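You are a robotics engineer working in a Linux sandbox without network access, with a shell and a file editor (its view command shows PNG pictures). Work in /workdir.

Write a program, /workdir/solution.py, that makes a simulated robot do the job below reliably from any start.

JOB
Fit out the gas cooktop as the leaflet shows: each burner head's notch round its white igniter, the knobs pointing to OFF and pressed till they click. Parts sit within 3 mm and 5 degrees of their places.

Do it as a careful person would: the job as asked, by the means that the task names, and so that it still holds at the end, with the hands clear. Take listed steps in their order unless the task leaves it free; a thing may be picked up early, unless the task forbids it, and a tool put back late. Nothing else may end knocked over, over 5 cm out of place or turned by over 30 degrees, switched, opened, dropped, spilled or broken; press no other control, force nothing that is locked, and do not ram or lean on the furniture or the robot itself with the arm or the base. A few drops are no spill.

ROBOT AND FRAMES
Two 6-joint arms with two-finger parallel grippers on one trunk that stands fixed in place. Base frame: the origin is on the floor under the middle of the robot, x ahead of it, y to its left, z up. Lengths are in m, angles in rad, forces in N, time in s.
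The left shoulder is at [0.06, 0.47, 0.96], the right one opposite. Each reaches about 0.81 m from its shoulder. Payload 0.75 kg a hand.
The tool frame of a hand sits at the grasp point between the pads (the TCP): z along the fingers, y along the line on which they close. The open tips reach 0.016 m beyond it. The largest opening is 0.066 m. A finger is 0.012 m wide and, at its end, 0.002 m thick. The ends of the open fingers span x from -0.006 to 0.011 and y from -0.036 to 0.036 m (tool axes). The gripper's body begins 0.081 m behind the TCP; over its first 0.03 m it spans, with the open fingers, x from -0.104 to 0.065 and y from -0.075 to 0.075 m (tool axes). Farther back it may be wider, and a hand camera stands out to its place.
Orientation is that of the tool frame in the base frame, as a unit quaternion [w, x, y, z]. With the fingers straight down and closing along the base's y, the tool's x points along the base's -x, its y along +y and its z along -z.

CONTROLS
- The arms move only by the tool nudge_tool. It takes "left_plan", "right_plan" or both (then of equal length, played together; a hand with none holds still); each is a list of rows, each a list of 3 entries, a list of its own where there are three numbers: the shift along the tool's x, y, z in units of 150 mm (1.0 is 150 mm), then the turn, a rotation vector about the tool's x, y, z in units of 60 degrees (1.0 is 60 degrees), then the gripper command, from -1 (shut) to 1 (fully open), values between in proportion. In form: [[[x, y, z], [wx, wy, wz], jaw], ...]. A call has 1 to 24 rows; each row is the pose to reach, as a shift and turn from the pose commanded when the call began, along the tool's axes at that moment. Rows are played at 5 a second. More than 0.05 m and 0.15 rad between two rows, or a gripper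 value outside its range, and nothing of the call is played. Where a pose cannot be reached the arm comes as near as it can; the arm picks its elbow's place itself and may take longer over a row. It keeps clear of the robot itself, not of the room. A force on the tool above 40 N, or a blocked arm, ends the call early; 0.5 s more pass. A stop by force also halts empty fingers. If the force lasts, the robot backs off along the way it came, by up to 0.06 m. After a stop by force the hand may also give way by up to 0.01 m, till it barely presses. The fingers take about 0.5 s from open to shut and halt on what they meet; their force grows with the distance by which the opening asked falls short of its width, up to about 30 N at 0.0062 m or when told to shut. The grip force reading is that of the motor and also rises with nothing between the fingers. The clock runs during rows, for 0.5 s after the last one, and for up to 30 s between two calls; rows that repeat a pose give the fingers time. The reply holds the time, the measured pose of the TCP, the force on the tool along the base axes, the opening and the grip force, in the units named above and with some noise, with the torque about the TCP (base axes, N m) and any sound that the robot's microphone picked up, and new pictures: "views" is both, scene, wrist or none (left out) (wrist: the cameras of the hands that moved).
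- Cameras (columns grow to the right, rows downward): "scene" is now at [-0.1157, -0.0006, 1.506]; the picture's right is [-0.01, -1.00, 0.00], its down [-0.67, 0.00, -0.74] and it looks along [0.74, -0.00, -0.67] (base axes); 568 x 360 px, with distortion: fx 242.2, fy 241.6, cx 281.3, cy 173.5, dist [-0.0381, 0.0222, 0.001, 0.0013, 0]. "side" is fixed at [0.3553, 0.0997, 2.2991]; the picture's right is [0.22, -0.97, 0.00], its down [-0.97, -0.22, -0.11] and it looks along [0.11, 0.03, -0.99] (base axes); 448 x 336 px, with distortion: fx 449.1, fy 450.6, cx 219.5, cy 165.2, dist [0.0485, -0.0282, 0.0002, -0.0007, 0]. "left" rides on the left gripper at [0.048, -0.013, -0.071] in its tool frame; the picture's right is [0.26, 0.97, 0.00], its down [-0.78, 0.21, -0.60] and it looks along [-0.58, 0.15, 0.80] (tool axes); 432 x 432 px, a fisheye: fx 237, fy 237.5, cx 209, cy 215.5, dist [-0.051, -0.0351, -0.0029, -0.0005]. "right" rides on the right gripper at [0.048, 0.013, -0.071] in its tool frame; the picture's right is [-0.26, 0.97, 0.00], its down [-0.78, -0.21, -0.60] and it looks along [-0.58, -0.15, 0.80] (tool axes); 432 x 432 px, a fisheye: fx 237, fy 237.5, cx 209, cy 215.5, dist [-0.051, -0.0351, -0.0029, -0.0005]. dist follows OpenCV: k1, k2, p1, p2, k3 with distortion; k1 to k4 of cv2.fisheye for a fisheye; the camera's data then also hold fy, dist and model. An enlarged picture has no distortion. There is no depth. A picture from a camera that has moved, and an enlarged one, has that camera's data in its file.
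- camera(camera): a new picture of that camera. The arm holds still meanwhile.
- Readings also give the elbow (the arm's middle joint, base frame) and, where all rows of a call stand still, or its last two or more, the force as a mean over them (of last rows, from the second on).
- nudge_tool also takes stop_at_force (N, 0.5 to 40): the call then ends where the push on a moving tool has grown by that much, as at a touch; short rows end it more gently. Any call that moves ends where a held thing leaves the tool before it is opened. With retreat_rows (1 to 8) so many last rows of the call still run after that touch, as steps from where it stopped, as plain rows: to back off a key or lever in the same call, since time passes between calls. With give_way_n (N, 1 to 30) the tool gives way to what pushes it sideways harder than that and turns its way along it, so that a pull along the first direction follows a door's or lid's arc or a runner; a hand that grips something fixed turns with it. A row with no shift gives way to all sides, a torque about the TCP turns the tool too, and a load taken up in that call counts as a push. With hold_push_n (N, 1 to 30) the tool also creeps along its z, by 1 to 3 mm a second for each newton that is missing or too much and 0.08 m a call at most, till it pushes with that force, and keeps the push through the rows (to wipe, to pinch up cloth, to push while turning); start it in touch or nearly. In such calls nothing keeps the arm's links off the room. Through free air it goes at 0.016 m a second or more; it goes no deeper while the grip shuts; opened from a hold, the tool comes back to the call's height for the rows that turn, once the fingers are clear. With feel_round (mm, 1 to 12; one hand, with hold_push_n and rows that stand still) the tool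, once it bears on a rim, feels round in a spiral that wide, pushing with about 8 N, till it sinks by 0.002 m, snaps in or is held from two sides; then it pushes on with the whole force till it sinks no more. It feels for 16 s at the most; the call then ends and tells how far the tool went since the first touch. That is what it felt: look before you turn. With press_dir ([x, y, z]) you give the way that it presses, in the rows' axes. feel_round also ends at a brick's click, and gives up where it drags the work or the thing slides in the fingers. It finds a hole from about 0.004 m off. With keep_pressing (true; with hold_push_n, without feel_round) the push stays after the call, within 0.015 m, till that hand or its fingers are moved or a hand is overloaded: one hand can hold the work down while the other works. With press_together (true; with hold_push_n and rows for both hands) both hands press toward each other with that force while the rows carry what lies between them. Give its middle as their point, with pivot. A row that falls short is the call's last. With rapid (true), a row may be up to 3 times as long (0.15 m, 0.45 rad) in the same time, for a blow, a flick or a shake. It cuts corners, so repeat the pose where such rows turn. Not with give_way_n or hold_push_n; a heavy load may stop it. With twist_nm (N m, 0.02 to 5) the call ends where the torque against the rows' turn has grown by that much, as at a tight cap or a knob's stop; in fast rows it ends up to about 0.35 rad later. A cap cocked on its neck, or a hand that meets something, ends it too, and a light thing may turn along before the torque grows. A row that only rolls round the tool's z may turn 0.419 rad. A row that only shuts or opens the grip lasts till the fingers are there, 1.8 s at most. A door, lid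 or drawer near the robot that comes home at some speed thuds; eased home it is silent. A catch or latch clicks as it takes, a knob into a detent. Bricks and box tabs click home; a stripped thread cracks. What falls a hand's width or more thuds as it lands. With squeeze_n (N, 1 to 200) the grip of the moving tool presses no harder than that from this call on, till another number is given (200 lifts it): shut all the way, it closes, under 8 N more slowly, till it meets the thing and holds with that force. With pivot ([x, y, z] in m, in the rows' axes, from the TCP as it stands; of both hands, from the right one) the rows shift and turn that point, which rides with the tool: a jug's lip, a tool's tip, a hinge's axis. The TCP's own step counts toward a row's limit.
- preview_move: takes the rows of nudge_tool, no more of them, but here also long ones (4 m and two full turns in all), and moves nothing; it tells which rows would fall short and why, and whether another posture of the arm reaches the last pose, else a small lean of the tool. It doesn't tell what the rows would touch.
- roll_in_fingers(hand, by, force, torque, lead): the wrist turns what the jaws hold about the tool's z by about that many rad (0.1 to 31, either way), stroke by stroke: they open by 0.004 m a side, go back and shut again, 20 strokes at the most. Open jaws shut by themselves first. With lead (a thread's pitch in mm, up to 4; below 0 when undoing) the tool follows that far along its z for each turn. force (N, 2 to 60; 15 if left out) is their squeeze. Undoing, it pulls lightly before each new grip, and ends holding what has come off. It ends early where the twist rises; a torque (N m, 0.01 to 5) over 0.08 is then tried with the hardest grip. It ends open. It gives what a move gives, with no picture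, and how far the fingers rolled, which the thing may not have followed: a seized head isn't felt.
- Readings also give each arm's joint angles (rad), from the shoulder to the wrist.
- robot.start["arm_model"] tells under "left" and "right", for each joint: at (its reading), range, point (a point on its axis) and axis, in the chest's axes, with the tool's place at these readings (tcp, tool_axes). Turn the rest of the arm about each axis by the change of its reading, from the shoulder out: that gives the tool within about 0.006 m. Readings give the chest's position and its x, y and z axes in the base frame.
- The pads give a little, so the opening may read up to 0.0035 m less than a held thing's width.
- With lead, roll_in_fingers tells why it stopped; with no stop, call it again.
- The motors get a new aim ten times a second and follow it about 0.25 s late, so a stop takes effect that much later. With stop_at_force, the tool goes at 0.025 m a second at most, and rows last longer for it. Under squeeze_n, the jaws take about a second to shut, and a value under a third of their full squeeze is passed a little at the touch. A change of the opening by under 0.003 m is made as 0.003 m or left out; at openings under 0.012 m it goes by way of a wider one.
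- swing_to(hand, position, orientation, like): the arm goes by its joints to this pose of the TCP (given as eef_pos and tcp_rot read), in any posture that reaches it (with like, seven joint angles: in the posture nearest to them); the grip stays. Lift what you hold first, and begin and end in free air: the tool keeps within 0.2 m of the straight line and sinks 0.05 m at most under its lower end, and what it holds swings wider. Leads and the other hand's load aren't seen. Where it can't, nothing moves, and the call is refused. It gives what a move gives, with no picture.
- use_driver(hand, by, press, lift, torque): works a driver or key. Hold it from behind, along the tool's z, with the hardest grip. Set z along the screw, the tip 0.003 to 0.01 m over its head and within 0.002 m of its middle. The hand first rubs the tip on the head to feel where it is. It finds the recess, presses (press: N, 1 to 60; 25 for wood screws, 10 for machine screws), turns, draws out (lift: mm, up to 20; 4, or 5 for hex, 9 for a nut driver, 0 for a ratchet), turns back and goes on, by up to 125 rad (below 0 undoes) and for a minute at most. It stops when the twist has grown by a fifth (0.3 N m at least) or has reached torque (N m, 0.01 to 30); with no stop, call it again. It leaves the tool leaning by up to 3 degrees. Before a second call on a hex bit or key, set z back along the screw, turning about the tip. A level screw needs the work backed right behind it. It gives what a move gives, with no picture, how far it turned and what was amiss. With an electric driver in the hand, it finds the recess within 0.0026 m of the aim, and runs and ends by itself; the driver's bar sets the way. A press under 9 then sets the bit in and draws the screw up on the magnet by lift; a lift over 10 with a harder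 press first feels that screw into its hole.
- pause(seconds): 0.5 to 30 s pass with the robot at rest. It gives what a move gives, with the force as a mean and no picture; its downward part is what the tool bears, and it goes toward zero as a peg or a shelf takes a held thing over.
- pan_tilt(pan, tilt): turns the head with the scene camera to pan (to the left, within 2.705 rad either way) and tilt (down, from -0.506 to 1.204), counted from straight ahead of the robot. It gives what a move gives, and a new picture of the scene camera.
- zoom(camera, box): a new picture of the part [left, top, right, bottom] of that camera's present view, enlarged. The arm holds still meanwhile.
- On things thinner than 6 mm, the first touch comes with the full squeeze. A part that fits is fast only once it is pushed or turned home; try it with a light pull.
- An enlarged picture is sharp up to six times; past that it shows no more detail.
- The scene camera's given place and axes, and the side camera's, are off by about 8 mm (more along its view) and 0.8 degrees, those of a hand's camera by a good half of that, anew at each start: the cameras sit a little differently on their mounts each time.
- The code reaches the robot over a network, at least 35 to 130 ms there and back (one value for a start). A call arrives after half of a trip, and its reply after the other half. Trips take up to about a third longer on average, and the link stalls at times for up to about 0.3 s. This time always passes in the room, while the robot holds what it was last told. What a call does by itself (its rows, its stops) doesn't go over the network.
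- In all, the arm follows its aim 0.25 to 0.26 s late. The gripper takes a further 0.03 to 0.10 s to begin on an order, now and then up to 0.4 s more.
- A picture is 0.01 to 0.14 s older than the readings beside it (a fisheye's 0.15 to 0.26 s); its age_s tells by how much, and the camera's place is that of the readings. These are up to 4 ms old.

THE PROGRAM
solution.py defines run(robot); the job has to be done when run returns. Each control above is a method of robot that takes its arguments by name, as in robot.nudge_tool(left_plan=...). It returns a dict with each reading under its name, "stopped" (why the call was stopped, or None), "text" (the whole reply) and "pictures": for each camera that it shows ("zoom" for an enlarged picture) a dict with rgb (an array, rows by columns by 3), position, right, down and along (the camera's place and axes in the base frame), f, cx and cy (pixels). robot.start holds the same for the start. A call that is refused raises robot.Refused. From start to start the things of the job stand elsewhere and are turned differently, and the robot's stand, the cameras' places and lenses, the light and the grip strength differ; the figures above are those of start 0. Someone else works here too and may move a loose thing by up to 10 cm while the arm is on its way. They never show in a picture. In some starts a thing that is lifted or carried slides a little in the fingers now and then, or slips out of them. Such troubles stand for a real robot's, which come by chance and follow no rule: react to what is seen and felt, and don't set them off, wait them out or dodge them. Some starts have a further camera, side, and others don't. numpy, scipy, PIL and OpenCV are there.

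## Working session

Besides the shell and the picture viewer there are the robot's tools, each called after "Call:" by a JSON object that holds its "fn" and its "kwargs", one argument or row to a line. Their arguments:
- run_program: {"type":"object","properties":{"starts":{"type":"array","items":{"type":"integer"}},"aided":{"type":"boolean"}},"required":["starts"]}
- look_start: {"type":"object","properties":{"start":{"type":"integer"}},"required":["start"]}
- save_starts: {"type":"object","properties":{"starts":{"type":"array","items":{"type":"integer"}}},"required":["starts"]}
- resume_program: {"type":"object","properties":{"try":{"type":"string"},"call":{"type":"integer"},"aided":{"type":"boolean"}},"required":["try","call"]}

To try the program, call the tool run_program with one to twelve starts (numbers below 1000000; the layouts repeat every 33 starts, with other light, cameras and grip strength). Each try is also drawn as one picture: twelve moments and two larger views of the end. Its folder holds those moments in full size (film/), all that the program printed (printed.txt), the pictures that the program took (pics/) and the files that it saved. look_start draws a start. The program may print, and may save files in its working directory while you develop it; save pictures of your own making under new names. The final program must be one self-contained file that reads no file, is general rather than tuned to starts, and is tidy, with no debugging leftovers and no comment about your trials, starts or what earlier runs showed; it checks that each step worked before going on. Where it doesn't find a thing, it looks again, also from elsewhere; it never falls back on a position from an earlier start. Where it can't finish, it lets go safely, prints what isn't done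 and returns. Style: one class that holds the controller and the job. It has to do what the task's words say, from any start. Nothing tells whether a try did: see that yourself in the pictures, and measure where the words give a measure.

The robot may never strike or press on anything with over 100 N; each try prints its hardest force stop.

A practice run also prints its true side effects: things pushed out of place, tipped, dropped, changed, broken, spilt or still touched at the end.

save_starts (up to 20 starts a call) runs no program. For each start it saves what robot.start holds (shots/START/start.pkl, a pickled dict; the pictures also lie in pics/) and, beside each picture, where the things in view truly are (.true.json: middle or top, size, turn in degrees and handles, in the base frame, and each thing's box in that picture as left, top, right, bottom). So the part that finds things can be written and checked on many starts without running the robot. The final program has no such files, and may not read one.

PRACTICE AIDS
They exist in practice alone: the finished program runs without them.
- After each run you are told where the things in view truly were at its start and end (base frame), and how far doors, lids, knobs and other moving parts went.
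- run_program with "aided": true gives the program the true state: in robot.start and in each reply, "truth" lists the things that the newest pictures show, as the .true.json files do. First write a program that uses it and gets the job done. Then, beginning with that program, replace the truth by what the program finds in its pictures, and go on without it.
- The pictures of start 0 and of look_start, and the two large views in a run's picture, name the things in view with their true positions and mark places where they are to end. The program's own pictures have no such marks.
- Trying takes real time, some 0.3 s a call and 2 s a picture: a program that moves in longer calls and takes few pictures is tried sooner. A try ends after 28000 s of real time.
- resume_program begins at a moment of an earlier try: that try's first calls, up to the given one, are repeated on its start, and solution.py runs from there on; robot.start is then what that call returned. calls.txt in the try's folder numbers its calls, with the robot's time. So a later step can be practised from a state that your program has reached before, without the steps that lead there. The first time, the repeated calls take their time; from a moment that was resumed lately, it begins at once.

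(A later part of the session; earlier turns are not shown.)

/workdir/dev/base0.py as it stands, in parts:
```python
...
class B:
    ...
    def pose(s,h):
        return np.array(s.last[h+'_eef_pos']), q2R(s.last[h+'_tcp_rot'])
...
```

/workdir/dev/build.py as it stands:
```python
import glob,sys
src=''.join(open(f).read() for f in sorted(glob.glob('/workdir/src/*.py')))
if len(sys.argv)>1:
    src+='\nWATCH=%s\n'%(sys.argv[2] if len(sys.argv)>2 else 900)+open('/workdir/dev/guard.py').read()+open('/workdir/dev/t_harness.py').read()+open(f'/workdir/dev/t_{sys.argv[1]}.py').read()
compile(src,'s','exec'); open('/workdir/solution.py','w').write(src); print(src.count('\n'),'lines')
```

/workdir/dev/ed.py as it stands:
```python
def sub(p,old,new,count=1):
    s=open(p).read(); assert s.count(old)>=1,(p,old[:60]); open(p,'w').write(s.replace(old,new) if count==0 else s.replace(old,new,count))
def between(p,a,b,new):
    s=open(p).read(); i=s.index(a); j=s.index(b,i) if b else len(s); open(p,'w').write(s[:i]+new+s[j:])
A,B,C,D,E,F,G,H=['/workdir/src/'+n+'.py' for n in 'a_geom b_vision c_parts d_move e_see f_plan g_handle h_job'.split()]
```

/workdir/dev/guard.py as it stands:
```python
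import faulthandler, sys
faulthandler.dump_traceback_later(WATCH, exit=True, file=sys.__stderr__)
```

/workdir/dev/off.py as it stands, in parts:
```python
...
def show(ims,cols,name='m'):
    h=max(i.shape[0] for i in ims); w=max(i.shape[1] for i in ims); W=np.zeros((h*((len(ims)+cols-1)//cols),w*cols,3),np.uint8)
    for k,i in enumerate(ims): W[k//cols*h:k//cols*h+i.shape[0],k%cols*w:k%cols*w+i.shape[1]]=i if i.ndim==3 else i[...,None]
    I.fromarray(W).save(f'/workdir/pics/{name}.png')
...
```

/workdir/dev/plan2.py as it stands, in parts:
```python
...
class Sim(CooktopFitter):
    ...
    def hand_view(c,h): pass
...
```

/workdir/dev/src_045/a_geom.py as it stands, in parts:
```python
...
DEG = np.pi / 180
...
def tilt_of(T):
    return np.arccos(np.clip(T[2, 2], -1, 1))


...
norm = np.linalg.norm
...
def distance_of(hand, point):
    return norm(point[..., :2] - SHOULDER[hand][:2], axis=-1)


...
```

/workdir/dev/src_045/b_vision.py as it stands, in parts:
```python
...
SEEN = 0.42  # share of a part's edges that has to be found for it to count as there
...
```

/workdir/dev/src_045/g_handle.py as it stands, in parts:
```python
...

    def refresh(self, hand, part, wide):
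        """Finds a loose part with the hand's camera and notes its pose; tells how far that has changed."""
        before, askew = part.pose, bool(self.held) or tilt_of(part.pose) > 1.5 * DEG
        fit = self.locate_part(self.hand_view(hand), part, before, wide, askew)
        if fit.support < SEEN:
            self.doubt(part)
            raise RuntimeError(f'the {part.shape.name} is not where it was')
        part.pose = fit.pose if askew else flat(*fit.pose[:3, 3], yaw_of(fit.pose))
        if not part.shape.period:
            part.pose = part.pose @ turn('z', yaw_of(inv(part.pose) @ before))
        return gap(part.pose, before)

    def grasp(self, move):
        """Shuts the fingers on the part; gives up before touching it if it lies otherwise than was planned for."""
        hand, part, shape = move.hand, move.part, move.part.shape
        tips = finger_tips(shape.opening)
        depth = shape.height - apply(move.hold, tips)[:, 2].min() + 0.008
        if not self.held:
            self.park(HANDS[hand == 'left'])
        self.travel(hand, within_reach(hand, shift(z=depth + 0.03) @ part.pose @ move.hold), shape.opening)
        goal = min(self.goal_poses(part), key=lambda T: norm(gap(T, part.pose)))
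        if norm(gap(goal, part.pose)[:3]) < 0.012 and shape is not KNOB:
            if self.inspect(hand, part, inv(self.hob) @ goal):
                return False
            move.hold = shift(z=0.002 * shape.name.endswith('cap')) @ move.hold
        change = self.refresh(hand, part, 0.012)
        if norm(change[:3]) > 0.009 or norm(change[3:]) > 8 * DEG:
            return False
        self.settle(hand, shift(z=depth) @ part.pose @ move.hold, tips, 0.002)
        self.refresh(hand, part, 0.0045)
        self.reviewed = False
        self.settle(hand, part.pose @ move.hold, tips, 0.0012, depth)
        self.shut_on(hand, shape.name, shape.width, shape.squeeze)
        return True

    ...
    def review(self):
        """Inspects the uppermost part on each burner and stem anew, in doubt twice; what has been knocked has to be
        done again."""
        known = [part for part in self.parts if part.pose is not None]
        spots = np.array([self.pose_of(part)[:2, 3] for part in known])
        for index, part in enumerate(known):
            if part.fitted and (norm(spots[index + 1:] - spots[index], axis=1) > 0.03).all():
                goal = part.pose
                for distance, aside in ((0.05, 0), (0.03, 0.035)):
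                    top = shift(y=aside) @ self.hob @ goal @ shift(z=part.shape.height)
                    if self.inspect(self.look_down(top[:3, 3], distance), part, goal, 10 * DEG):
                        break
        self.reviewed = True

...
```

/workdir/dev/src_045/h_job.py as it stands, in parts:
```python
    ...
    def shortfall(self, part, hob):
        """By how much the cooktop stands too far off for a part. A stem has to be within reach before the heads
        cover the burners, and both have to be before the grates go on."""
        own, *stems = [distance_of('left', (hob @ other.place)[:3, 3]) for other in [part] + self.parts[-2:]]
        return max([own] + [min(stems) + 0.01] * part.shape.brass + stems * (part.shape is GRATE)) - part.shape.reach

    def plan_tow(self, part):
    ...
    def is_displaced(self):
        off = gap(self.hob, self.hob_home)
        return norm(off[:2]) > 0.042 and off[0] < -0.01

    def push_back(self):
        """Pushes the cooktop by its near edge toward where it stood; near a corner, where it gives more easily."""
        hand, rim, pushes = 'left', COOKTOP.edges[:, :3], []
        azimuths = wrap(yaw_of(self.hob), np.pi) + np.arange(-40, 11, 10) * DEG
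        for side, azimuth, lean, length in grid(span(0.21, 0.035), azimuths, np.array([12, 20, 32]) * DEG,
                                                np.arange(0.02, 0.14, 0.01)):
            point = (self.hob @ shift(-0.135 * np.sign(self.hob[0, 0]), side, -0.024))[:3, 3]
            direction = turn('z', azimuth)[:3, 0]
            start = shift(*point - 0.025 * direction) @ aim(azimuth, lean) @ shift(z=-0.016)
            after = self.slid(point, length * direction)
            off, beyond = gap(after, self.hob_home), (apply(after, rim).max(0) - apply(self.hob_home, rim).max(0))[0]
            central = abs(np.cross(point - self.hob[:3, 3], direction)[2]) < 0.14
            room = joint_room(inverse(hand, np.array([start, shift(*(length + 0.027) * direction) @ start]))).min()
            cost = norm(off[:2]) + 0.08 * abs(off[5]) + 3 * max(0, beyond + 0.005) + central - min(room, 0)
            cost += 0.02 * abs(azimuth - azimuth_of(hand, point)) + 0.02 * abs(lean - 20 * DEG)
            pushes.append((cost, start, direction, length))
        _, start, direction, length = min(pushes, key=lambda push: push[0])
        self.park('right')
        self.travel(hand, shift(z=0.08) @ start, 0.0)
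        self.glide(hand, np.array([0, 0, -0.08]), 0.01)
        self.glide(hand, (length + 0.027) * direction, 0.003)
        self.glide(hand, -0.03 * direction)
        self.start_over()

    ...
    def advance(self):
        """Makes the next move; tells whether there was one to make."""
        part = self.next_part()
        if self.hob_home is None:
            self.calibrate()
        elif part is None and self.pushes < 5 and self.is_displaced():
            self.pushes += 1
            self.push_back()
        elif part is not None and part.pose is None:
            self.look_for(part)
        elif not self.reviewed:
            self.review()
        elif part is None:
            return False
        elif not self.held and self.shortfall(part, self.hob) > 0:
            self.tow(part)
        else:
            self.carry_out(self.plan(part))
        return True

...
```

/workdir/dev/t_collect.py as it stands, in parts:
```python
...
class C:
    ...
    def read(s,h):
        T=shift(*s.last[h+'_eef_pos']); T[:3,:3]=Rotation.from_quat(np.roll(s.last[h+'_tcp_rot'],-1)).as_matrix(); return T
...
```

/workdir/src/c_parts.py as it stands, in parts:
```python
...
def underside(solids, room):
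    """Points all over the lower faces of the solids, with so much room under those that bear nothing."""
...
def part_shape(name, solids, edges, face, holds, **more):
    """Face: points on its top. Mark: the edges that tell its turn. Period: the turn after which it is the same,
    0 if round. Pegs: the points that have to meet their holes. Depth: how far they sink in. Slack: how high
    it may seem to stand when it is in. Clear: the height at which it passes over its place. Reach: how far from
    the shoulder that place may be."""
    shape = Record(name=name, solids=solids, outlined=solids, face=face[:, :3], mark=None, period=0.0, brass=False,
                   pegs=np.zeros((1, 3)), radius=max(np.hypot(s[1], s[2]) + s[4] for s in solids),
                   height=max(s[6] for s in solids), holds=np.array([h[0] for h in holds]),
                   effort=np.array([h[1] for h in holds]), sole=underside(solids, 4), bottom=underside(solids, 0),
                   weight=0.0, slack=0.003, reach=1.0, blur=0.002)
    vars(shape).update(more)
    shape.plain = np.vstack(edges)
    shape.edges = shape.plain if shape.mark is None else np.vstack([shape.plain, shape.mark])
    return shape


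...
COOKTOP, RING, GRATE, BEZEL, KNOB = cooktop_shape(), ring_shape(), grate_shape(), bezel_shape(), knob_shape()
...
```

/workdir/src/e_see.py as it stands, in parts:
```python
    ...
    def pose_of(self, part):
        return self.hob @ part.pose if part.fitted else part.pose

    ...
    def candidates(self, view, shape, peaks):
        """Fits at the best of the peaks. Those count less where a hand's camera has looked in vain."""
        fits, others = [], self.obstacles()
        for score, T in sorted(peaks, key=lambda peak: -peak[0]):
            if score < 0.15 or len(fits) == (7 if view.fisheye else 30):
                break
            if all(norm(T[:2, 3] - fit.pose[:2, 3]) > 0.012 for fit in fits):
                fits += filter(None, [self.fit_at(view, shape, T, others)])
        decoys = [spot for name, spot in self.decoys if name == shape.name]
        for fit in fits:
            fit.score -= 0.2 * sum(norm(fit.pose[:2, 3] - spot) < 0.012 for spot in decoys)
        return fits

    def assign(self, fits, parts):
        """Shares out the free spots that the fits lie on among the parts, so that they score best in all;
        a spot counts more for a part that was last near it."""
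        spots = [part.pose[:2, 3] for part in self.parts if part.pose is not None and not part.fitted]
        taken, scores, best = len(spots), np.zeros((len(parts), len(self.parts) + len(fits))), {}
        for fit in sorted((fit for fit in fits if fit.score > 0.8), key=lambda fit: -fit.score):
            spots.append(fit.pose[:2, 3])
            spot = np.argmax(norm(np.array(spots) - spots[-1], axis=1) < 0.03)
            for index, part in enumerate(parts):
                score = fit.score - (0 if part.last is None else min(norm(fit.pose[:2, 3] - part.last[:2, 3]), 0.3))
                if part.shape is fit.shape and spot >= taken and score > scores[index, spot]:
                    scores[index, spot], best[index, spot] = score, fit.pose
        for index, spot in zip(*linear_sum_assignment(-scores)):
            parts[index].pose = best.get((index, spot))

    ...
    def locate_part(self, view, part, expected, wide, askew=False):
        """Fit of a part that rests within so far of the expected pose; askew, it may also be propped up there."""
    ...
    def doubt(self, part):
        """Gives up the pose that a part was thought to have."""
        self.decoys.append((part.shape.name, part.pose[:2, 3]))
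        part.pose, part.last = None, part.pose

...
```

```bash
cd /workdir; cat > /tmp/e2.py <<'E'
exec(open('/workdir/dev/ed.py').read())
sub(H,'''        return max([own] + [min(stems) + 0.01] * part.shape.brass + stems * (part.shape is GRATE)) - part.shape.reach
''','''        stem = max(stems) if part.shape is GRATE else min(stems) if part.shape.brass else 0.0
        return max(own, stem + 0.01) - part.shape.reach
''')
between(E,'    def assign(self, fits, parts):','        taken, scores, best','''    def assign(self, fits, parts):
        """Shares out the free spots that the fits lie on among the parts, so that they score best in all;
        a spot counts more for a part that was last near it."""
        for part in self.parts:
            if part.fitted:
                fits = [fit for fit in fits if fit.shape.kind != part.shape.kind
                        or norm(fit.pose[:2, 3] - self.pose_of(part)[:2, 3]) > 0.03]
        spots = [part.pose[:2, 3] for part in self.parts if part.pose is not None and not part.fitted]
''')
sub(C,'''    shape = Record(name=name, solids=solids, outlined=solids, face=face[:, :3], mark=None, period=0.0, brass=False,
                   pegs=np.zeros((1, 3)), radius=max(np.hypot(s[1], s[2]) + s[4] for s in solids),
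                   height=max(s[6] for s in solids), holds=np.array([h[0] for h in holds]),
                   effort=np.array([h[1] for h in holds]), sole=underside(solids, 4), bottom=underside(solids, 0),
                   weight=0.0, slack=0.003, reach=1.0, blur=0.002)
''','''    shape = Record(name=name, kind=name.split()[-1], solids=solids, outlined=solids, face=face[:, :3], mark=None,
                   radius=max(np.hypot(s[1], s[2]) + s[4] for s in solids), height=max(s[6] for s in solids),
                   holds=np.array([h[0] for h in holds]), effort=np.array([h[1] for h in holds]),
                   sole=underside(solids, 4), bottom=underside(solids, 0), pegs=np.zeros((1, 3)), period=0.0,
                   brass=False, weight=0.0, slack=0.003, reach=1.0, blur=0.002)
''')
sub(G,"shape.name.endswith('cap')","(shape.kind == 'cap')")
sub(E,'''        decoys = [spot for name, spot in self.decoys if name == shape.name]
        for fit in fits:
            fit.score -= 0.2 * sum(norm(fit.pose[:2, 3] - spot) < 0.012 for spot in decoys)
        return fits
''','''        for fit in fits:
            fit.score -= 0.2 * self.doubts_at(shape, fit.pose)
        return fits

    def doubts_at(self, shape, T):
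        return sum(name == shape.name and norm(T[:2, 3] - spot) < 0.012 for name, spot in self.decoys)
''')
between(G,'    def refresh(self, hand, part, wide):','            self.doubt(part)','''    def refresh(self, hand, part, wide):
        """Finds a loose part with the hand's camera and notes its pose; tells how far that has changed. Less of
        the part need show, as in a shadow, where it has just been seen or has turned up a second time."""
        before, askew = part.pose, bool(self.held) or tilt_of(part.pose) > 1.5 * DEG
        fit = self.locate_part(self.hand_view(hand), part, before, wide, askew)
        if fit.support < SEEN - 0.12 * (wide < 0.005 or self.doubts_at(part.shape, before) > 0):
''')
sub(G,'''            if part.fitted and (norm(spots[index + 1:] - spots[index], axis=1) > 0.03).all():
''','''            too_far = self.pushes and distance_of('left', spots[index]) > 0.7
            if part.fitted and not too_far and (norm(spots[index + 1:] - spots[index], axis=1) > 0.03).all():
''')
sub(H,'''        elif part is None and self.pushes < 5 and self.is_displaced():
            self.pushes += 1
            self.push_back()
''','''        elif part is None and (self.reviewed or self.pushes) and self.pushes < 5 and self.is_displaced():
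            self.push_back()
''')
sub(H,'''        _, start, direction, length = min(pushes, key=lambda push: push[0])
''','''        _, start, direction, length = min(pushes, key=lambda push: push[0])
        self.pushes, self.reviewed = self.pushes + 1, False
''')
E
python3 /tmp/e2.py; timeout 100 python3 dev/plan2.py 4 16 | cut -c1-330; grep -n "too_far" src/*.py
```

```text
4  rL27/2 rR27/3 hL0/2 hR0/7> hL17/3 cL9/1 cL17/3 kL0/7> TOW60(L35) gL35/3 gR45/28P(460 0) gL40/3 bL17/3 bR9/8> bL17/4 kL9/2 kL17/3 PUSH40 room 0.03 -> [-34.  12.   7.] 7s
16  rL27/2 rR27/2 cL0/13> TOW42(L45) hL9/2 TOW27(L35) hR40/7 cL9/3 cL35/6 bL0/8> kL18/13> kL0/8> TOW42(L24) TOW48(L30) gL30/6D gL40/3 gR17/28D gR45/26P(480 0) gL40/3 bL9/2 bR0/12> bL35/9 kL0/4 kL17/4 PUSH130 room 0.07 -> [-43.  64.  -2.] PUSH40 room 0.23 -> [-23.  50.   4.] PUSH30 room 0.12 -> [-6. 47. -0.] 12s
src/g_handle.py:278:            too_far = self.pushes and distance_of('left', spots[index]) > 0.7
src/g_handle.py:279:            if part.fitted and not too_far and (norm(spots[index + 1:] - spots[index], axis=1) > 0.03).all():
```

```bash
cd /workdir; for f in runs/03[6-9]_*/log.txt runs/04*/log.txt; do awk -v F=$(basename $(dirname $f)) '/^PLAN [0-9]/{p=$3" "$4" "$5} /STOP.*held thing left/{s=$0; sub(/.*stopped in /,"",s); sub(/:.*/,"",s); printf "%s %s | %s | ", F,p,s; w=1} w&&/FOUND/{x=$0; sub(/\[\(np.*TRUE/,"TRUE",x); gsub(/array/,"",x); print substr(x,1,170); w=0} END{if(w)print ""}' $f; done 2>/dev/null | cut -c1-230; cat dev/t_d.py
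```

```text
036_start3 small burner cap | row 8 (left hand) | 
037_start16 drip ring left | row 7 (left hand) | 49 FOUND drip ring (([530.4, 583.2, 739.6]), 0) TRUE [([0.533, 0.584, 0.747], 0), ([0.47, -0.331, 0.747], 0)]
037_start4 grate left lean | row 2 (left hand) | 203 FOUND grate (([660.9, 583.5, 740. ]), 0) TRUE [([0.667, 0.581, 0.765], 0), ([0.684, -0.255, 0.765], 0)]
040_start9 drip ring left | row 1 (left hand) | 50 FOUND drip ring (([431.3, 679.3, 740.2]), 0) TRUE [([0.432, 0.683, 0.747], 0), ([0.353, -0.209, 0.747], 0)]
044_start20 small burner head | row 3 (left hand) | 208 FOUND small burner head False TRUE []
044_start24 bezel left lean | row 8 (left hand) | 412 FOUND bezel (([347.2, 103.2, 740.4]), 0) TRUE []
045_start115 large burner cap | row 1 (left hand) | 96 FOUND large burner cap (([410.9, 230.3, 741. ]), 0) TRUE [([0.414, 0.232, 0.747], 0)]
045_start54 bezel left lean | row 1 (left hand) | 519 FOUND bezel (([416.7, -47.5, 740.6]), 0) TRUE [([0.594, 0.226, 0.79], 0), ([0.409, -0.054, 0.744], 0)]
045_start58 small burner head | row 6 (left hand) | 189 FOUND small burner head (([456.6, 284. , 741.3]), 0) TRUE [([0.452, 0.285, 0.752], 0)]
045_start58 large burner cap | row 12 (left hand) | 251 FOUND large burner cap False TRUE [([0.633, 0.303, 0.808], 25)]
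045_start70 large burner cap | row 20 (left hand) | 175 FOUND large burner cap (([420.7, 205.9, 738.5]), 0) TRUE [([0.436, 0.199, 0.747], 0)]
class Stress(Dev):
    rng=None; dropping=False; drops=0; skipped=()
    def carry(s,target):
        if s.rng is None: s.rng=np.random.default_rng(int(abs(s.hob_home[0,3])*1e6)+SEED)
        s.dropping=s.drops<DROPS and s.rng.random()<CHANCE
        Dev.carry(s,target)
    def play(s,hand,poses,opening=None,**o):
        if not s.dropping: return Dev.play(s,hand,poses,opening,**o)
        s.dropping=False; s.drops+=1; k=int(s.rng.integers(3,len(poses))); part=s.held.part
        Dev.play(s,hand,poses[:k]); T=s.load_pose()
        Dev.play(s,hand,poses[k:k+2],min(s.opening(hand)+0.004,MAX_OPENING),squeeze_n=200); s.call('pause',seconds=1.0)
        s.dropped=part; log(s.n,'DROP',part.shape.name,k,len(poses),T[:3,3]*1e3); raise RuntimeError('dev drop %d'%s.drops)
    dropped=None
    def still_holding(s):
        r=Dev.still_holding(s); log(s.n,'STILL',r,s.opening(s.held.hand)); return r
    def survey(s):
        Dev.survey(s); p=s.dropped; s.dropped=None
        if p is not None:
            ts=[t for t in s.truth if p.shape.name in t['name'] and not (p.shape.name=='knob' and 'bezel' in t['name'])]
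            log(s.n,'LANDED',[(t['centre'],t['tilt']) for t in ts])
            if any(t['tilt']>60 or t['centre'][2]<0.7 for t in ts):
                for q in s.parts:
                    if q is p or (p.shape.brass and q.shape.name==p.shape.name.replace('head','cap')):
                        q.fitted,q.pose=True,q.place; s.skipped+=(id(q),); log('SKIPPED',q.shape.name)
    def inspect(s,hand,part,goal):
        if id(part) in s.skipped: part.fitted,part.pose=True,goal; return True
        return Dev.inspect(s,hand,part,goal)
SEED,DROPS,CHANCE=1,5,0.3
def run(robot):
    s=Stress(robot)
    try:
        s.work()
        s.scene_view(); log('END',[s.true_error(p) for p in s.parts])
    except Exception as e: traceback.print_exc(file=LOG); NOTES.append('EXC '+repr(e)[:80])
    _print(NOTES)
```

```bash
cd /workdir; grep -hE -A0 "DROP|LANDED" runs/*/log.txt | paste - - | cut -c1-200 | head -40; python3 dev/build.py b 6000
```

```text
67 DROP drip ring 5 18 [ 507.9 -192.9  771.8]	--
75 LANDED [([0.599, 0.281, 0.793], 0), ([0.515, -0.189, 0.747], 0)]	--
91 DROP drip ring 15 16 [589.1  43.1 825.5]	--
99 LANDED [([0.599, 0.281, 0.793], 0), ([0.596, 0.046, 0.793], 0)]	--
117 DROP large burner head 13 22 [559.3 125.5 810.1]	--
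125 LANDED [([0.566, 0.127, 0.799], 7)]	--
232 DROP large burner cap 16 22 [494.6 308.9 824.3]	--
240 LANDED [([0.497, 0.31, 0.793], 0)]	--
258 DROP large burner cap 6 11 [482.  315.7 807.8]	--
266 LANDED [([0.487, 0.317, 0.793], 0)]	--
68 DROP drip ring 13 19 [586.4 -60.2 825.7]	--
76 LANDED [([0.601, 0.253, 0.793], 0), ([0.589, -0.058, 0.8], 10)]	--
96 DROP drip ring 7 10 [494.8 -21.8 799.7]	--
104 LANDED [([0.601, 0.253, 0.793], 0), ([0.495, -0.016, 0.793], 0)]	--
149 DROP large burner head 17 21 [582.6 206.3 824.9]	--
157 LANDED [([0.582, 0.21, 0.803], 3)]	--
175 DROP large burner head 4 9 [622.9 209.6 809.8]	--
183 LANDED [([0.623, 0.212, 0.803], 3)]	--
201 DROP large burner head 3 7 [615.8 221.5 819.1]	--
209 LANDED [([0.622, 0.213, 0.803], 3)]	--
45 DROP drip ring 13 22 [564.  477.4 797.8]	--
53 LANDED [([0.565, 0.481, 0.771], 25), ([0.354, -0.276, 0.747], 0)]	--
43 DROP drip ring 19 22 [560.1 398.5 827.9]	--
51 LANDED [([0.558, 0.402, 0.805], 11), ([0.381, -0.189, 0.747], 0)]	--
65 DROP drip ring 3 12 [519.3 414.4 841.2]	--
73 LANDED [([0.51, 0.422, 0.809], 16), ([0.381, -0.189, 0.747], 0)]	--
86 DROP drip ring 4 9 [468.3 442.4 801.6]	--
94 LANDED [([0.466, 0.448, 0.796], 3), ([0.381, -0.189, 0.747], 0)]	--
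187 DROP small burner head 8 25 [459.5 385.5 807.9]	--
195 LANDED [([0.46, 0.388, 0.798], 0)]	--
283 DROP grate 5 15 [560.5 555.  846.5]	--
291 LANDED [([0.557, 0.558, 0.789], 12), ([0.609, -0.125, 0.765], 0)]	--
121 DROP large burner head 17 21 [577.6 269.6 816.8]	--
129 LANDED [([0.58, 0.263, 0.803], 3)]	--
280 DROP grate 3 28 [585.2 567.8 800.4]	--
288 LANDED [([0.589, 0.561, 0.765], 0), ([0.577, -0.224, 0.765], 0)]	--
357 DROP grate 9 26 [613.6 254.8 883.6]	--
363 LANDED [([0.583, 0.309, 0.811], 0), ([0.641, 0.248, 0.824], 19)]	--
435 DROP bezel 6 17 [362.8  37.2 755.3]	--
443 LANDED [([0.454, 0.241, 0.79], 0), ([0.363, 0.034, 0.744], 0)]	--
1884 lines
```

Call:
{"fn": "run_program", "kwargs": {
  "starts": [54,70,103,120,148,137],
  "aided": true
}}

```text
start 54: the program ran to its end; ended at 1116 s after 670 calls; force stops 0; side effects: none; picture: runs/046_start54/film.png
truly, at the start (base frame, m): gas cooktop middle [0.642, 0.091, 0.777], turned 96.0 degrees; drip ring middle [0.476, 0.639, 0.747], turned -151.0 degrees; large burner head middle [0.426, -0.046, 0.752], turned 23.0 degrees; large burner cap middle [0.399, 0.271, 0.747], turned -90.0 degrees; burner grate middle [0.769, 0.503, 0.765], turned -23.0 degrees; knob bezel middle [0.535, 0.453, 0.744], turned -66.0 degrees; drip ring middle [0.503, -0.302, 0.747], turned -166.0 degrees; small burner head middle [0.439, 0.394, 0.752], turned 131.0 degrees; small burner cap middle [0.41, 0.053, 0.747], turned 165.0 degrees; burner grate middle [0.747, -0.277, 0.765], turned 65.0 degrees; knob bezel middle [0.431, -0.162, 0.744], turned -94.0 degrees; control knob middle [0.382, 0.154, 0.752], turned -91.0 degrees; control knob middle [0.444, 0.164, 0.752], turned 130.0 degrees
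truly, at the end (base frame, m): gas cooktop middle [0.635, 0.122, 0.777], turned 91.0 degrees; drip ring middle [0.604, 0.238, 0.793], turned -165.0 degrees; large burner head middle [0.608, 0.003, 0.804], turned 91.0 degrees; large burner cap middle [0.608, 0.003, 0.817], turned 165.0 degrees; burner grate middle [0.604, 0.239, 0.811], turned -179.0 degrees; knob bezel middle [0.733, 0.168, 0.79], turned -36.0 degrees; drip ring middle [0.609, 0.005, 0.793], turned -87.0 degrees; small burner head middle [0.605, 0.239, 0.804], turned 92.0 degrees; small burner cap middle [0.605, 0.238, 0.817], turned 165.0 degrees; burner grate middle [0.607, 0.003, 0.811], turned 91.0 degrees; knob bezel middle [0.735, 0.078, 0.79], turned -165.0 degrees; control knob middle [0.735, 0.078, 0.807], turned 89.0 degrees; control knob middle [0.734, 0.168, 0.807], turned 91.0 degrees
['a hand camera does not show the cooktop', 'The cooktop is fitted out.']

start 70: the program ran to its end; ended at 777 s after 492 calls; force stops 1, the hardest at 40 N; side effects: none; picture: runs/046_start70/film.png
truly, at the start (base frame, m): gas cooktop middle [0.583, 0.192, 0.777], turned 91.0 degrees; drip ring middle [0.448, 0.655, 0.747], turned -23.0 degrees; large burner head middle [0.362, -0.035, 0.752], turned -76.0 degrees; large burner cap middle [0.375, 0.272, 0.747], turned -90.0 degrees; burner grate middle [0.67, 0.581, 0.765], turned 79.0 degrees; knob bezel middle [0.329, 0.518, 0.744], turned -84.0 degrees; drip ring middle [0.44, -0.309, 0.747], turned 35.0 degrees; small burner head middle [0.357, 0.364, 0.752], turned 140.0 degrees; small burner cap middle [0.375, 0.048, 0.747], turned -90.0 degrees; burner grate middle [0.684, -0.255, 0.765], turned -112.0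 degrees; knob bezel middle [0.417, -0.117, 0.744], turned 110.0 degrees; control knob middle [0.377, 0.179, 0.752], turned -4.0 degrees; control knob middle [0.346, 0.116, 0.752], turned 99.0 degrees
truly, at the end (base frame, m): gas cooktop middle [0.562, 0.201, 0.777], turned 87.0 degrees; drip ring middle [0.542, 0.32, 0.793], turned -60.0 degrees; large burner head middle [0.529, 0.085, 0.804], turned 87.0 degrees; large burner cap middle [0.529, 0.085, 0.817], turned 147.0 degrees; burner grate middle [0.539, 0.32, 0.811], turned -93.0 degrees; knob bezel middle [0.665, 0.241, 0.79], turned -4.0 degrees; drip ring middle [0.53, 0.084, 0.793], turned 127.0 degrees; small burner head middle [0.54, 0.32, 0.804], turned 88.0 degrees; small burner cap middle [0.541, 0.319, 0.817], turned -47.0 degrees; burner grate middle [0.527, 0.085, 0.811], turned -3.0 degrees; knob bezel middle [0.66, 0.151, 0.79], turned 168.0 degrees; control knob middle [0.665, 0.241, 0.807], turned 88.0 degrees; control knob middle [0.66, 0.151, 0.807], turned 86.0 degrees
['stopped in row 9 (left hand): the held thing left the tool; ', 'the drip ring does not show in the fingers', 'the grate is not where it was', 'stopped in row 11 (left hand): the force on the tool passed ', 'The cooktop is fitted out.']

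start 103: the program ran to its end; ended at 800 s after 494 calls; force stops 0; side effects: none; picture: runs/046_start103/film.png
truly, at the start (base frame, m): gas cooktop middle [0.583, 0.192, 0.777], turned 91.0 degrees; drip ring middle [0.448, 0.655, 0.747], turned -23.0 degrees; large burner head middle [0.362, -0.035, 0.752], turned -76.0 degrees; large burner cap middle [0.375, 0.272, 0.747], turned -90.0 degrees; burner grate middle [0.67, 0.581, 0.765], turned 79.0 degrees; knob bezel middle [0.329, 0.518, 0.744], turned -84.0 degrees; drip ring middle [0.44, -0.309, 0.747], turned 35.0 degrees; small burner head middle [0.357, 0.364, 0.752], turned 140.0 degrees; small burner cap middle [0.375, 0.048, 0.747], turned -90.0 degrees; burner grate middle [0.684, -0.255, 0.765], turned -112.0 degrees; knob bezel middle [0.417, -0.117, 0.744], turned 110.0 degrees; control knob middle [0.377, 0.179, 0.752], turned -4.0 degrees; control knob middle [0.346, 0.116, 0.752], turned 99.0 degrees
truly, at the end (base frame, m): gas cooktop middle [0.56, 0.202, 0.777], turned 86.0 degrees; drip ring middle [0.542, 0.321, 0.793], turned -92.0 degrees; large burner head middle [0.525, 0.087, 0.804], turned 87.0 degrees; large burner cap middle [0.526, 0.087, 0.817], turned 146.0 degrees; burner grate middle [0.54, 0.321, 0.811], turned -4.0 degrees; knob bezel middle [0.663, 0.241, 0.79], turned 5.0 degrees; drip ring middle [0.526, 0.087, 0.793], turned 132.0 degrees; small burner head middle [0.54, 0.321, 0.804], turned 87.0 degrees; small burner cap middle [0.54, 0.321, 0.817], turned -49.0 degrees; burner grate middle [0.525, 0.086, 0.811], turned -4.0 degrees; knob bezel middle [0.657, 0.151, 0.79], turned -163.0 degrees; control knob middle [0.663,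 0.241, 0.807], turned 86.0 degrees; control knob middle [0.657, 0.151, 0.807], turned 86.0 degrees
['The cooktop is fitted out.']

start 120: the program ran to its end; ended at 1026 s after 628 calls; force stops 0; side effects: none; picture: runs/046_start120/film.png
truly, at the start (base frame, m): gas cooktop middle [0.642, 0.091, 0.777], turned 96.0 degrees; drip ring middle [0.476, 0.639, 0.747], turned -151.0 degrees; large burner head middle [0.426, -0.046, 0.752], turned 23.0 degrees; large burner cap middle [0.399, 0.271, 0.747], turned -90.0 degrees; burner grate middle [0.769, 0.503, 0.765], turned -23.0 degrees; knob bezel middle [0.535, 0.453, 0.744], turned -66.0 degrees; drip ring middle [0.503, -0.302, 0.747], turned -166.0 degrees; small burner head middle [0.439, 0.394, 0.752], turned 131.0 degrees; small burner cap middle [0.41, 0.053, 0.747], turned 165.0 degrees; burner grate middle [0.747, -0.277, 0.765], turned 65.0 degrees; knob bezel middle [0.431, -0.162, 0.744], turned -94.0 degrees; control knob middle [0.382, 0.154, 0.752], turned -91.0 degrees; control knob middle [0.444, 0.164, 0.752], turned 130.0 degrees
truly, at the end (base frame, m): gas cooktop middle [0.631, 0.126, 0.777], turned 91.0 degrees; drip ring middle [0.599, 0.243, 0.793], turned -164.0 degrees; large burner head middle [0.605, 0.008, 0.804], turned 91.0 degrees; large burner cap middle [0.605, 0.008, 0.817], turned 166.0 degrees; burner grate middle [0.598, 0.243, 0.811], turned -179.0 degrees; knob bezel middle [0.729, 0.173, 0.79], turned -35.0 degrees; drip ring middle [0.606, 0.009, 0.793], turned -87.0 degrees; small burner head middle [0.599, 0.243, 0.804], turned 92.0 degrees; small burner cap middle [0.6, 0.242, 0.817], turned 150.0 degrees; burner grate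 middle [0.604, 0.008, 0.811], turned 91.0 degrees; knob bezel middle [0.731, 0.084, 0.79], turned 104.0 degrees; control knob middle [0.732, 0.083, 0.807], turned 91.0 degrees; control knob middle [0.73, 0.173, 0.807], turned 91.0 degrees
['The cooktop is fitted out.']

start 148: the program ran to its end; ended at 1253 s after 759 calls; force stops 1, the hardest at 40 N; side effects: none; picture: runs/046_start148/film.png
truly, at the start (base frame, m): gas cooktop middle [0.632, 0.104, 0.777], turned 96.0 degrees; drip ring middle [0.516, 0.622, 0.747], turned -52.0 degrees; large burner head middle [0.398, -0.106, 0.752], turned 0.0 degrees; large burner cap middle [0.416, 0.231, 0.747], turned -82.0 degrees; burner grate middle [0.785, 0.496, 0.765], turned 120.0 degrees; knob bezel middle [0.412, 0.356, 0.744], turned 148.0 degrees; drip ring middle [0.47, -0.331, 0.747], turned -95.0 degrees; small burner head middle [0.598, 0.455, 0.752], turned -157.0 degrees; small burner cap middle [0.424, 0.012, 0.747], turned -88.0 degrees; burner grate middle [0.726, -0.305, 0.765], turned -137.0 degrees; knob bezel middle [0.398, -0.205, 0.744], turned -90.0 degrees; control knob middle [0.401, 0.139, 0.752], turned 149.0 degrees; control knob middle [0.425, 0.076, 0.752], turned 20.0 degrees
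truly, at the end (base frame, m): gas cooktop middle [0.624, 0.13, 0.777], turned 90.0 degrees; drip ring middle [0.595, 0.247, 0.793], turned -75.0 degrees; large burner head middle [0.596, 0.012, 0.804], turned 92.0 degrees; large burner cap middle [0.596, 0.011, 0.817], turned -5.0 degrees; burner grate middle [0.593, 0.247, 0.811], turned -90.0 degrees; knob bezel middle [0.723, 0.176, 0.79], turned 91.0 degrees; drip ring middle [0.598, 0.012, 0.793], turned 1.0 degrees; small burner head middle [0.594, 0.247, 0.804], turned 92.0 degrees; small burner cap middle [0.595, 0.246, 0.817], turned -161.0 degrees; burner grate middle [0.596, 0.012, 0.811], turned -180.0 degrees; knob bezel middle [0.724, 0.086, 0.79], turned -74.0 degrees; control knob middle [0.724, 0.085, 0.807], turned 89.0 degrees; control knob middle [0.723, 0.175, 0.807], turned 90.0 degrees
['the drip ring does not show in the fingers', 'the fingers missed the cooktop', 'the grate does not show in the fingers', 'stopped in row 13 (left hand): the force on the tool passed ', 'The cooktop is fitted out.']

start 137: the program ran to its end; ended at 938 s after 558 calls; force stops 0; side effects: none; picture: runs/046_start137/film.png
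truly, at the start (base frame, m): gas cooktop middle [0.645, 0.111, 0.777], turned -93.0 degrees; drip ring middle [0.45, 0.546, 0.747], turned -96.0 degrees; large burner head middle [0.406, -0.096, 0.752], turned 14.0 degrees; large burner cap middle [0.436, 0.298, 0.747], turned -85.0 degrees; burner grate middle [0.661, 0.581, 0.765], turned -43.0 degrees; knob bezel middle [0.445, 0.4, 0.744], turned -121.0 degrees; drip ring middle [0.489, -0.35, 0.747], turned -30.0 degrees; small burner head middle [0.572, 0.415, 0.752], turned -85.0 degrees; small burner cap middle [0.509, -0.203, 0.747], turned -69.0 degrees; burner grate middle [0.748, -0.295, 0.765], turned -93.0 degrees; knob bezel middle [0.414, -0.191, 0.744], turned -86.0 degrees; control knob middle [0.406, 0.022, 0.752], turned 57.0 degrees; control knob middle [0.423, 0.114, 0.752], turned 95.0 degrees
truly, at the end (base frame, m): gas cooktop middle [0.64, 0.117, 0.777], turned -92.0 degrees; drip ring middle [0.673, 0.233, 0.793], turned 155.0 degrees; large burner head middle [0.672, 0.234, 0.804], turned -92.0 degrees; large burner cap middle [0.671, 0.233, 0.817], turned -149.0 degrees; burner grate middle [0.672, 0.233, 0.811], turned -92.0 degrees; knob bezel middle [0.542, 0.167, 0.79], turned -123.0 degrees; drip ring middle [0.661, 0.0, 0.793], turned 84.0 degrees; small burner head middle [0.662, -0.001, 0.804], turned -92.0 degrees; small burner cap middle [0.662, -0.001, 0.817], turned -116.0 degrees; burner grate middle [0.661, -0.001, 0.811], turned 88.0 degrees; knob bezel middle [0.538, 0.077, 0.79], turned -149.0 degrees; control knob middle [0.538, 0.077, 0.807], turned -91.0 degrees; control knob middle [0.542, 0.166, 0.807], turned -93.0 degrees
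['The cooktop is fitted out.']
```

```bash
cd /workdir; for s in 54 70 103 120 148 137; do grep END runs/046_start$s/log.txt | sed "s/tilt 0 //g; s/yaw 0//g; s/'//g" | cut -c1-330; grep -cE "INSERT.*False" runs/046_start$s/log.txt; done; for s in 70 148; do echo == $s; grep -E -B7 -A3 "PRINT Setback" runs/046_start$s/log.txt | cut -c1-170 | grep -v "MARK"; done
```

```text
END [(0.0 -1.5 0.0 ), (1.0 1.5 0.0 ), (1.1 0.5 0.0 ), (-0.0 0.5 0.0 yaw 1), (0.8 0.1 -0.0 ), (-0.4 1.7 -0.0 ), (2.1 0.5 -0.5 ), (1.0 0.5 -0.5 ), (0.6 0.7 0.0 ), (1.0 0.7 0.0 ), (0.6 0.7 0.5 yaw -2), (0.0 0.7 0.5 )]
2
END [(-2.2 0.5 0.0 ), (-1.8 0.2 0.0 ), (-1.1 -0.4 0.0 ), (0.2 0.3 0.0 yaw 1), (-1.9 -1.0 -0.0 ), (-1.7 1.1 -0.0 ), (0.9 -0.3 -0.5 ), (1.2 0.4 -0.5 ), (-0.7 -0.2 0.0 ), (-1.0 -0.3 0.0 ), (-0.7 -0.2 0.5 yaw -1), (-1.0 -0.3 0.5 yaw 1)]
1
END [(-2.1 -0.9 0.0 ), (-1.7 0.5 0.0 ), (-1.1 -0.8 0.0 yaw 1), (0.3 0.7 0.0 yaw 1), (-2.3 -0.9 -0.0 ), (-0.5 0.6 -0.0 ), (-1.2 0.2 -0.5 ), (0.3 0.7 -0.5 ), (-0.5 -0.9 0.0 ), (-0.2 -1.1 0.0 ), (-0.5 -0.9 0.5 ), (-0.2 -1.1 0.5 )]
1
END [(-1.0 -1.5 0.0 ), (2.0 0.5 0.0 ), (0.1 -0.5 0.0 ), (2.0 0.5 0.0 yaw 1), (0.1 -0.4 -0.0 ), (0.3 2.1 -0.0 ), (1.1 -0.5 -0.5 ), (3.0 0.4 -0.5 ), (0.5 -1.3 0.0 ), (1.0 -0.3 0.0 ), (-0.4 -0.2 0.5 ), (-0.0 -0.3 0.5 )]
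1
END [(-2.0 -0.0 0.0 ), (1.0 1.0 0.0 ), (0.0 -0.0 0.0 yaw 2), (2.0 1.0 0.0 yaw 2), (-0.6 1.3 -0.0 ), (1.0 1.8 -0.0 ), (0.0 -0.0 -0.5 ), (3.0 1.0 -0.5 ), (-0.2 -1.0 0.0 ), (0.8 -1.0 0.0 ), (-0.2 -0.0 0.5 yaw -1), (0.8 0.0 0.5 )]
3
END [(0.9 -0.9 0.0 ), (-2.9 1.8 0.0 ), (-0.1 0.0 0.0 ), (-1.9 0.8 0.0 ), (-0.4 -0.9 -0.0 ), (-1.8 0.5 -0.0 ), (-0.1 -1.0 -0.5 ), (-2.9 0.8 -0.5 ), (0.1 1.5 0.0 ), (-0.7 1.5 0.0 ), (0.1 0.5 0.5 yaw -1), (-0.7 1.5 0.5 yaw 1)]
1
== 70
36  part drip ring [-0.0 -0.2 -0.4 | -0.1 0.0 -0.0] sup 0.81 120
37    miss [1.3 0.1 1.4] F [-5.4, 0.3, 3.3]
38    miss [ 0.6 -0.9  1.5] F [-5.5, -0.9, 3.9]
41  held [-4.3 0.0 -3.8 | -0.7 0.8 0.4] sup 0.69 75 tilt 1.2 op 0.0022
41 LIFTED grip vs plan [-4.1 0.0 -2.9 | -0.7 0.8 0.5]
42 STOP stopped in row 9 (left hand): the held thing left the tool; the commanded pose is now the measured one
42 TEXT stopped in row 9 (left hand): the held thing left the tool; the commanded pose is now the measured one
PRINT Setback: stopped in row 9 (left hand): the held thing left the tool; the commanded pose is now the measured one
50 FOUND drip ring (array([443.9, 582.4, 740.4]), 0) [(np.float64(1.24), 435, -306, 741), (np.float64(1.16), 444, 582, 740), (np.float64(0.7), 428, 567, 740), (np.float64
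50 SURVEY [-0.0 -0.1 0.0 | 0.0 0.0 -0.0] missing []
--
86 LIFTED grip vs plan [5.2 -0.1 -3.9 | 0.9 -1.3 -1.0]
89  held [0.2 0.2 9.4 | -0.8 0.2 -0.1] sup 0.77 93 tilt 1.8 op 0.0014
89  hob [1.2 -0.7 0.0 | 0.1 -0.1 -0.1] sup 0.95 128
90    miss [ 1.1  2.3 -7. ] F [1.8, 3.1, 3.6]
91    miss [ 0.3 -0.2 -7. ] F [-7.6, -9.6, 1.2]
92    miss [ 1.3  1.8 -0.2] F [2.8, 3.3, 2.9]
93  held [0.0 0.0 0.0 | 0.1 0.1 -0.1] sup 0.15 18 tilt 0.1 op 0.0014
PRINT Setback: the drip ring does not show in the fingers
101 FOUND drip ring False [(np.float64(0.43), 747, 437, 740), (np.float64(0.38), 752, 462, 740), (np.float64(0.33), 718, 453, 740), (np.float64(0.33), 267, 512, 740)] TRU
101 SURVEY [0.5 -0.6 0.0 | 0.0 0.0 -0.1] missing ['drip ring']
--
251 INSPECT large burner cap ok [-1.8 0.5 0.1 | 0.1 -0.0 0.0] TRUE (-2.6 -0.8 -0.0 tilt 0 yaw 0)
253  hob [0.1 0.2 -0.1 | -0.0 0.1 -0.1] sup 0.98 172
253  part small burner cap [0.6 -0.4 -0.2 | -0.0 0.0 -0.0] sup 0.66 57
253 INSPECT small burner cap ok [0.1 -0.7 -0.2 | -0.0 0.0 -0.0] TRUE (-2.0 0.3 -0.0 tilt 0 yaw 0)
PLAN 7 grate left lean 35 cost 3.3 seat [664.  583.8 740.2] [499.2 330.6 786.3]
255  part grate [-0.1 1.4 0.3 | 0.0 0.0 -2.8] sup 0.00 12
PRINT Setback: the grate is not where it was
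262 FOUND grate (array([592. , 578.8, 740.1]), 0) [(np.float64(1.48), 592, 579, 740), (np.float64(1.48), 680, -252, 740), (np.float64(0.53), 603, -220, 740), (np.float64(
262 SURVEY [-0.5 0.6 0.0 | 0.0 0.0 -0.1] missing []
--
453 INSPECT knob ok [-0.5 0.5 0.5 | -0.1 0.0 -0.3] TRUE (-0.0 -0.7 0.5 tilt 0 yaw -1)
455  hob [-0.6 -0.8 0.5 | -0.0 0.0 -0.6] sup 0.62 70
455  part knob [-0.7 0.2 -0.3 | -0.0 0.0 1.3] sup 0.88 64
455 INSPECT knob ok [0.7 -0.2 -0.3 | 0.0 -0.0 1.3] TRUE (0.3 -0.9 0.5 tilt 0 yaw 1)
458 STOP stopped in row 11 (left hand): the force on the tool passed its limit at 40 N (the readings are from after the stop); the commanded pose is now the measured one
458 TEXT stops so far: 1, the hardest at 40 N / stopped in row 11 (left hand): the force on the tool passed its limit at 40 N (the readings are from after the stop); the 
PRINT Setback: stopped in row 11 (left hand): the force on the tool passed its limit at 40 N (the readings are from after the stop); the commanded pose is now the measure
459 TEXT stops so far: 1, the hardest at 40 N
460 TEXT stops so far: 1, the hardest at 40 N
461 TEXT stops so far: 1, the hardest at 40 N
== 148
35    miss [1.1 0.1 0.7] F [1.2, 0.7, 3.2]
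36  part drip ring [0.3 0.2 0.2 | -0.0 -0.0 0.0] sup 0.82 123
37    miss [ 1.6 -0.1  0.6] F [-6.7, -5.0, 4.2]
38    miss [-0.2  0.9  1.8] F [-5.7, -3.9, 3.9]
41  held [-5.4 -0.9 -1.7 | 1.3 1.3 0.8] sup 0.72 87 tilt 1.8 op 0.0016
41 LIFTED grip vs plan [-4.8 -0.9 -0.3 | 1.3 1.3 0.5]
43  held [0.3 0.3 0.7 | -0.2 -0.2 0.1] sup 0.25 30 tilt 0.5 op 0.0014
PRINT Setback: the drip ring does not show in the fingers
51 FOUND drip ring False [(np.float64(1.18), 468, -332, 740), (np.float64(0.47), 450, -328, 740), (np.float64(0.38), 785, 328, 740), (np.float64(0.29), 480, -346, 740)] T
51 SURVEY [0.0 0.0 0.0 | 0.0 0.0 0.0] missing ['drip ring']
--
431 SURVEY [-0.2 -0.0 0.0 | 0.0 0.0 0.0] missing []
PLAN tow [667.3 121.7 785.8] [-49.4  28.4   0. ]
434  hob [0.2 0.3 -0.2 | 0.1 -0.0 -0.1] sup 0.93 100
435    miss [-1.1 -1.  -0.9] F [1.6, -0.4, 3.9]
436    miss [ 0.6  0.8 -0.7] F [2.2, 0.7, 2.9]
PRINT Setback: the fingers missed the cooktop
444 SURVEY [0.1 0.4 0.0 | 0.0 0.0 0.1] missing []
447  hob [0.6 0.1 -0.4 | -0.0 0.1 0.1] sup 0.94 138
--
520  held [1.2 -0.0 -10.1 | -0.1 6.3 0.2] sup 0.84 27 tilt 6.3 op 0.0068
520  hob [-0.0 0.0 0.6 | -0.1 -0.2 -0.3] sup 0.97 136
521    miss [ 8.1 -7.3  5.4] F [0.6, -0.5, 2.1]
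522    miss [ 6.5 -6.4  1.2] F [-3.7, -5.7, 3.2]
523    miss [ 5.7 -5.1  1.8] F [-5.3, -11.4, 4.8]
524    miss [1.1 1.5 4.1] F [-3.9, -8.6, 6.2]
525  held [11.0 0.1 2.5 | -0.4 2.2 0.0] sup 0.36 21 tilt 1.8 op 0.0074
PRINT Setback: the grate does not show in the fingers
527  held [10.9 0.1 2.5 | -0.5 2.1 0.0] sup 0.38 23 tilt 1.8 op 0.0074
530  lower [1.5 -3.6 53.7 | -0.2 -0.6 -0.1] -> [1.1 -2.3 2.7 | 0.4 -0.3 -0.2] F [-5.0, -2.0, 2.5]
532  relax [-7.9, 0.1, 7.1] -> [4.4, 1.4, -6.5] [0.5 -0.1 0.2 | 0.0 -0.1 -0.1]
--
714 INSPECT knob ok [0.2 -0.2 -0.1 | -0.1 0.0 0.8] TRUE (0.4 -0.2 0.5 tilt 0 yaw 0)
727 SURVEY [73.3 -7.3 0.0 | 0.0 0.0 -16.2] missing []
730 STOP stopped in row 13 (left hand): the force on the tool passed its limit at 40 N (the readings are from after the stop); the commanded pose is now the measured one
730 TEXT stops so far: 1, the hardest at 40 N / stopped in row 13 (left hand): the force on the tool passed its limit at 40 N (the readings are from after the stop); the 
PRINT Setback: stopped in row 13 (left hand): the force on the tool passed its limit at 40 N (the readings are from after the stop); the commanded pose is now the measure
731 TEXT stops so far: 1, the hardest at 40 N
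732 TEXT stops so far: 1, the hardest at 40 N
733 TEXT stops so far: 1, the hardest at 40 N
```

```bash
cd /workdir; ls runs/046_start54/pics | head -60 | tr '\n' ' '; head -c 900 runs/046_start54/pics/009_left.json; sed -n 1,12p runs/046_start54/calls.txt | cut -c1-160; head -20 runs/046_start54/log.txt | cut -c1-200
```

```text
000_left.json 000_left.png 000_right.json 000_right.png 000_scene.json 000_scene.png 000_side.json 000_side.png 003_scene.json 003_scene.png 004_zoom.json 004_zoom.png 005_zoom.json 005_zoom.png 006_zoom.json 006_zoom.png 007_zoom.json 007_zoom.png 011_left.json 011_left.png 013_left.json 013_left.png 016_left.json 016_left.png 018_left.json 018_left.png 021_left.json 021_left.png 028_right.json 028_right.png 030_right.json 030_right.png 033_right.json 033_right.png 035_right.json 035_right.png 038_right.json 038_right.png 040_zoom.json 040_zoom.png 042_zoom.json 042_zoom.png 043_zoom.json 043_zoom.png 044_zoom.json 044_zoom.png 048_left.json 048_left.png 050_left.json 050_left.png 053_left.json 053_left.png 055_left.json 055_left.png 058_left.json 058_left.png 065_right.json 065_right.png 067_right.json 067_right.png 1 2.3 s swing_to
2 4.0 s swing_to
3 5.2 s pan_tilt
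4 5.2 s zoom
5 5.3 s zoom
6 5.4 s zoom
7 5.5 s zoom
8 36.7 s nudge_tool
9 37.9 s nudge_tool
10 38.0 s camera
11 40.8 s nudge_tool
12 40.8 s camera
7 SURVEY False missing []
=== MARK 7 over t 5.2 cpu 27
PRINT Setback: a hand camera does not show the cooktop
36 SURVEY [0.0 -0.0 0.0 | 0.0 0.0 -0.0] missing []
=== MARK 36 over t 83.9 cpu 31
=== MARK 61  t 138.7 cpu 35
PLAN 1 drip ring left lean 27 cost 1.7 seat [472.8 643.8 740.8] [606.1 213.8 786.7]
63  part drip ring [0.9 0.5 0.1 | -0.0 0.0 0.0] sup 0.87 144
64    miss [-0.5 -1.5  2.3] F [-0.9, -0.4, 3.5]
65  part drip ring [-0.1 0.1 -0.9 | -0.1 -0.0 0.0] sup 0.87 133
66    miss [ 1.1 -0.1  2.7] F [-6.2, -4.8, 3.5]
69  held [-1.7 -0.6 -1.2 | 1.0 0.3 -0.2] sup 0.74 98 tilt 1.3 op 0.0014
69 LIFTED grip vs plan [0.4 -0.6 0.7 | 1.1 0.7 -0.6]
72  held [0.1 -0.2 0.4 | 0.4 0.0 -0.0] sup 0.78 103 tilt 0.1 op 0.0014
72  hob [-0.1 -0.3 -0.4 | 0.0 -0.1 0.1] sup 0.98 91
73    miss [-0.8 -1.2 -0. ] F [1.2, -0.2, 2.2]
74  held [-0.0 -0.0 0.1 | 0.1 -0.0 -0.0] sup 0.77 102 tilt 0.2 op 0.0014
74  hob [-0.4 0.1 -0.4 | -0.0 -0.0 0.1] sup 0.98 89
75    miss [ 1.1  0.5 -1.6] F [1.5, -0.1, 2.7]
76    miss [-1.6  0.1  0. ] F [1.5, -0.1, 1.9]head: cannot open 'runs/046_start54/pics/009_left.json' for reading: No such file or directory
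```

```bash
cd /workdir; cat runs/046_start54/pics/011_left.json | tr -d ' \n' | head -c 700; echo; cat > /tmp/v7.py <<'E'
exec(open('/workdir/dev/off.py').read())
d='/workdir/runs/046_start54/pics/'
ns=['011_left','013_left','016_left','018_left','021_left','028_right','030_right','033_right','035_right','038_right']
show([cv2.resize(np.array(I.open(d+n+'.png').convert('RGB')),(300,300),interpolation=cv2.INTER_AREA) for n in ns],5)
E
timeout 60 python3 /tmp/v7.py
```

```text
{"position":[0.4373,0.0806,1.0012],"right":[-0.6038,0.7916,0.0945],"down":[0.6807,0.4503,0.5778],"along":[0.4149,0.4132,-0.8107],"f":237.0,"cx":209.0,"cy":215.5,"fy":237.5,"dist":[-0.051,-0.0351,-0.0029,-0.0005],"model":"fisheye","age_s":0.219}
```

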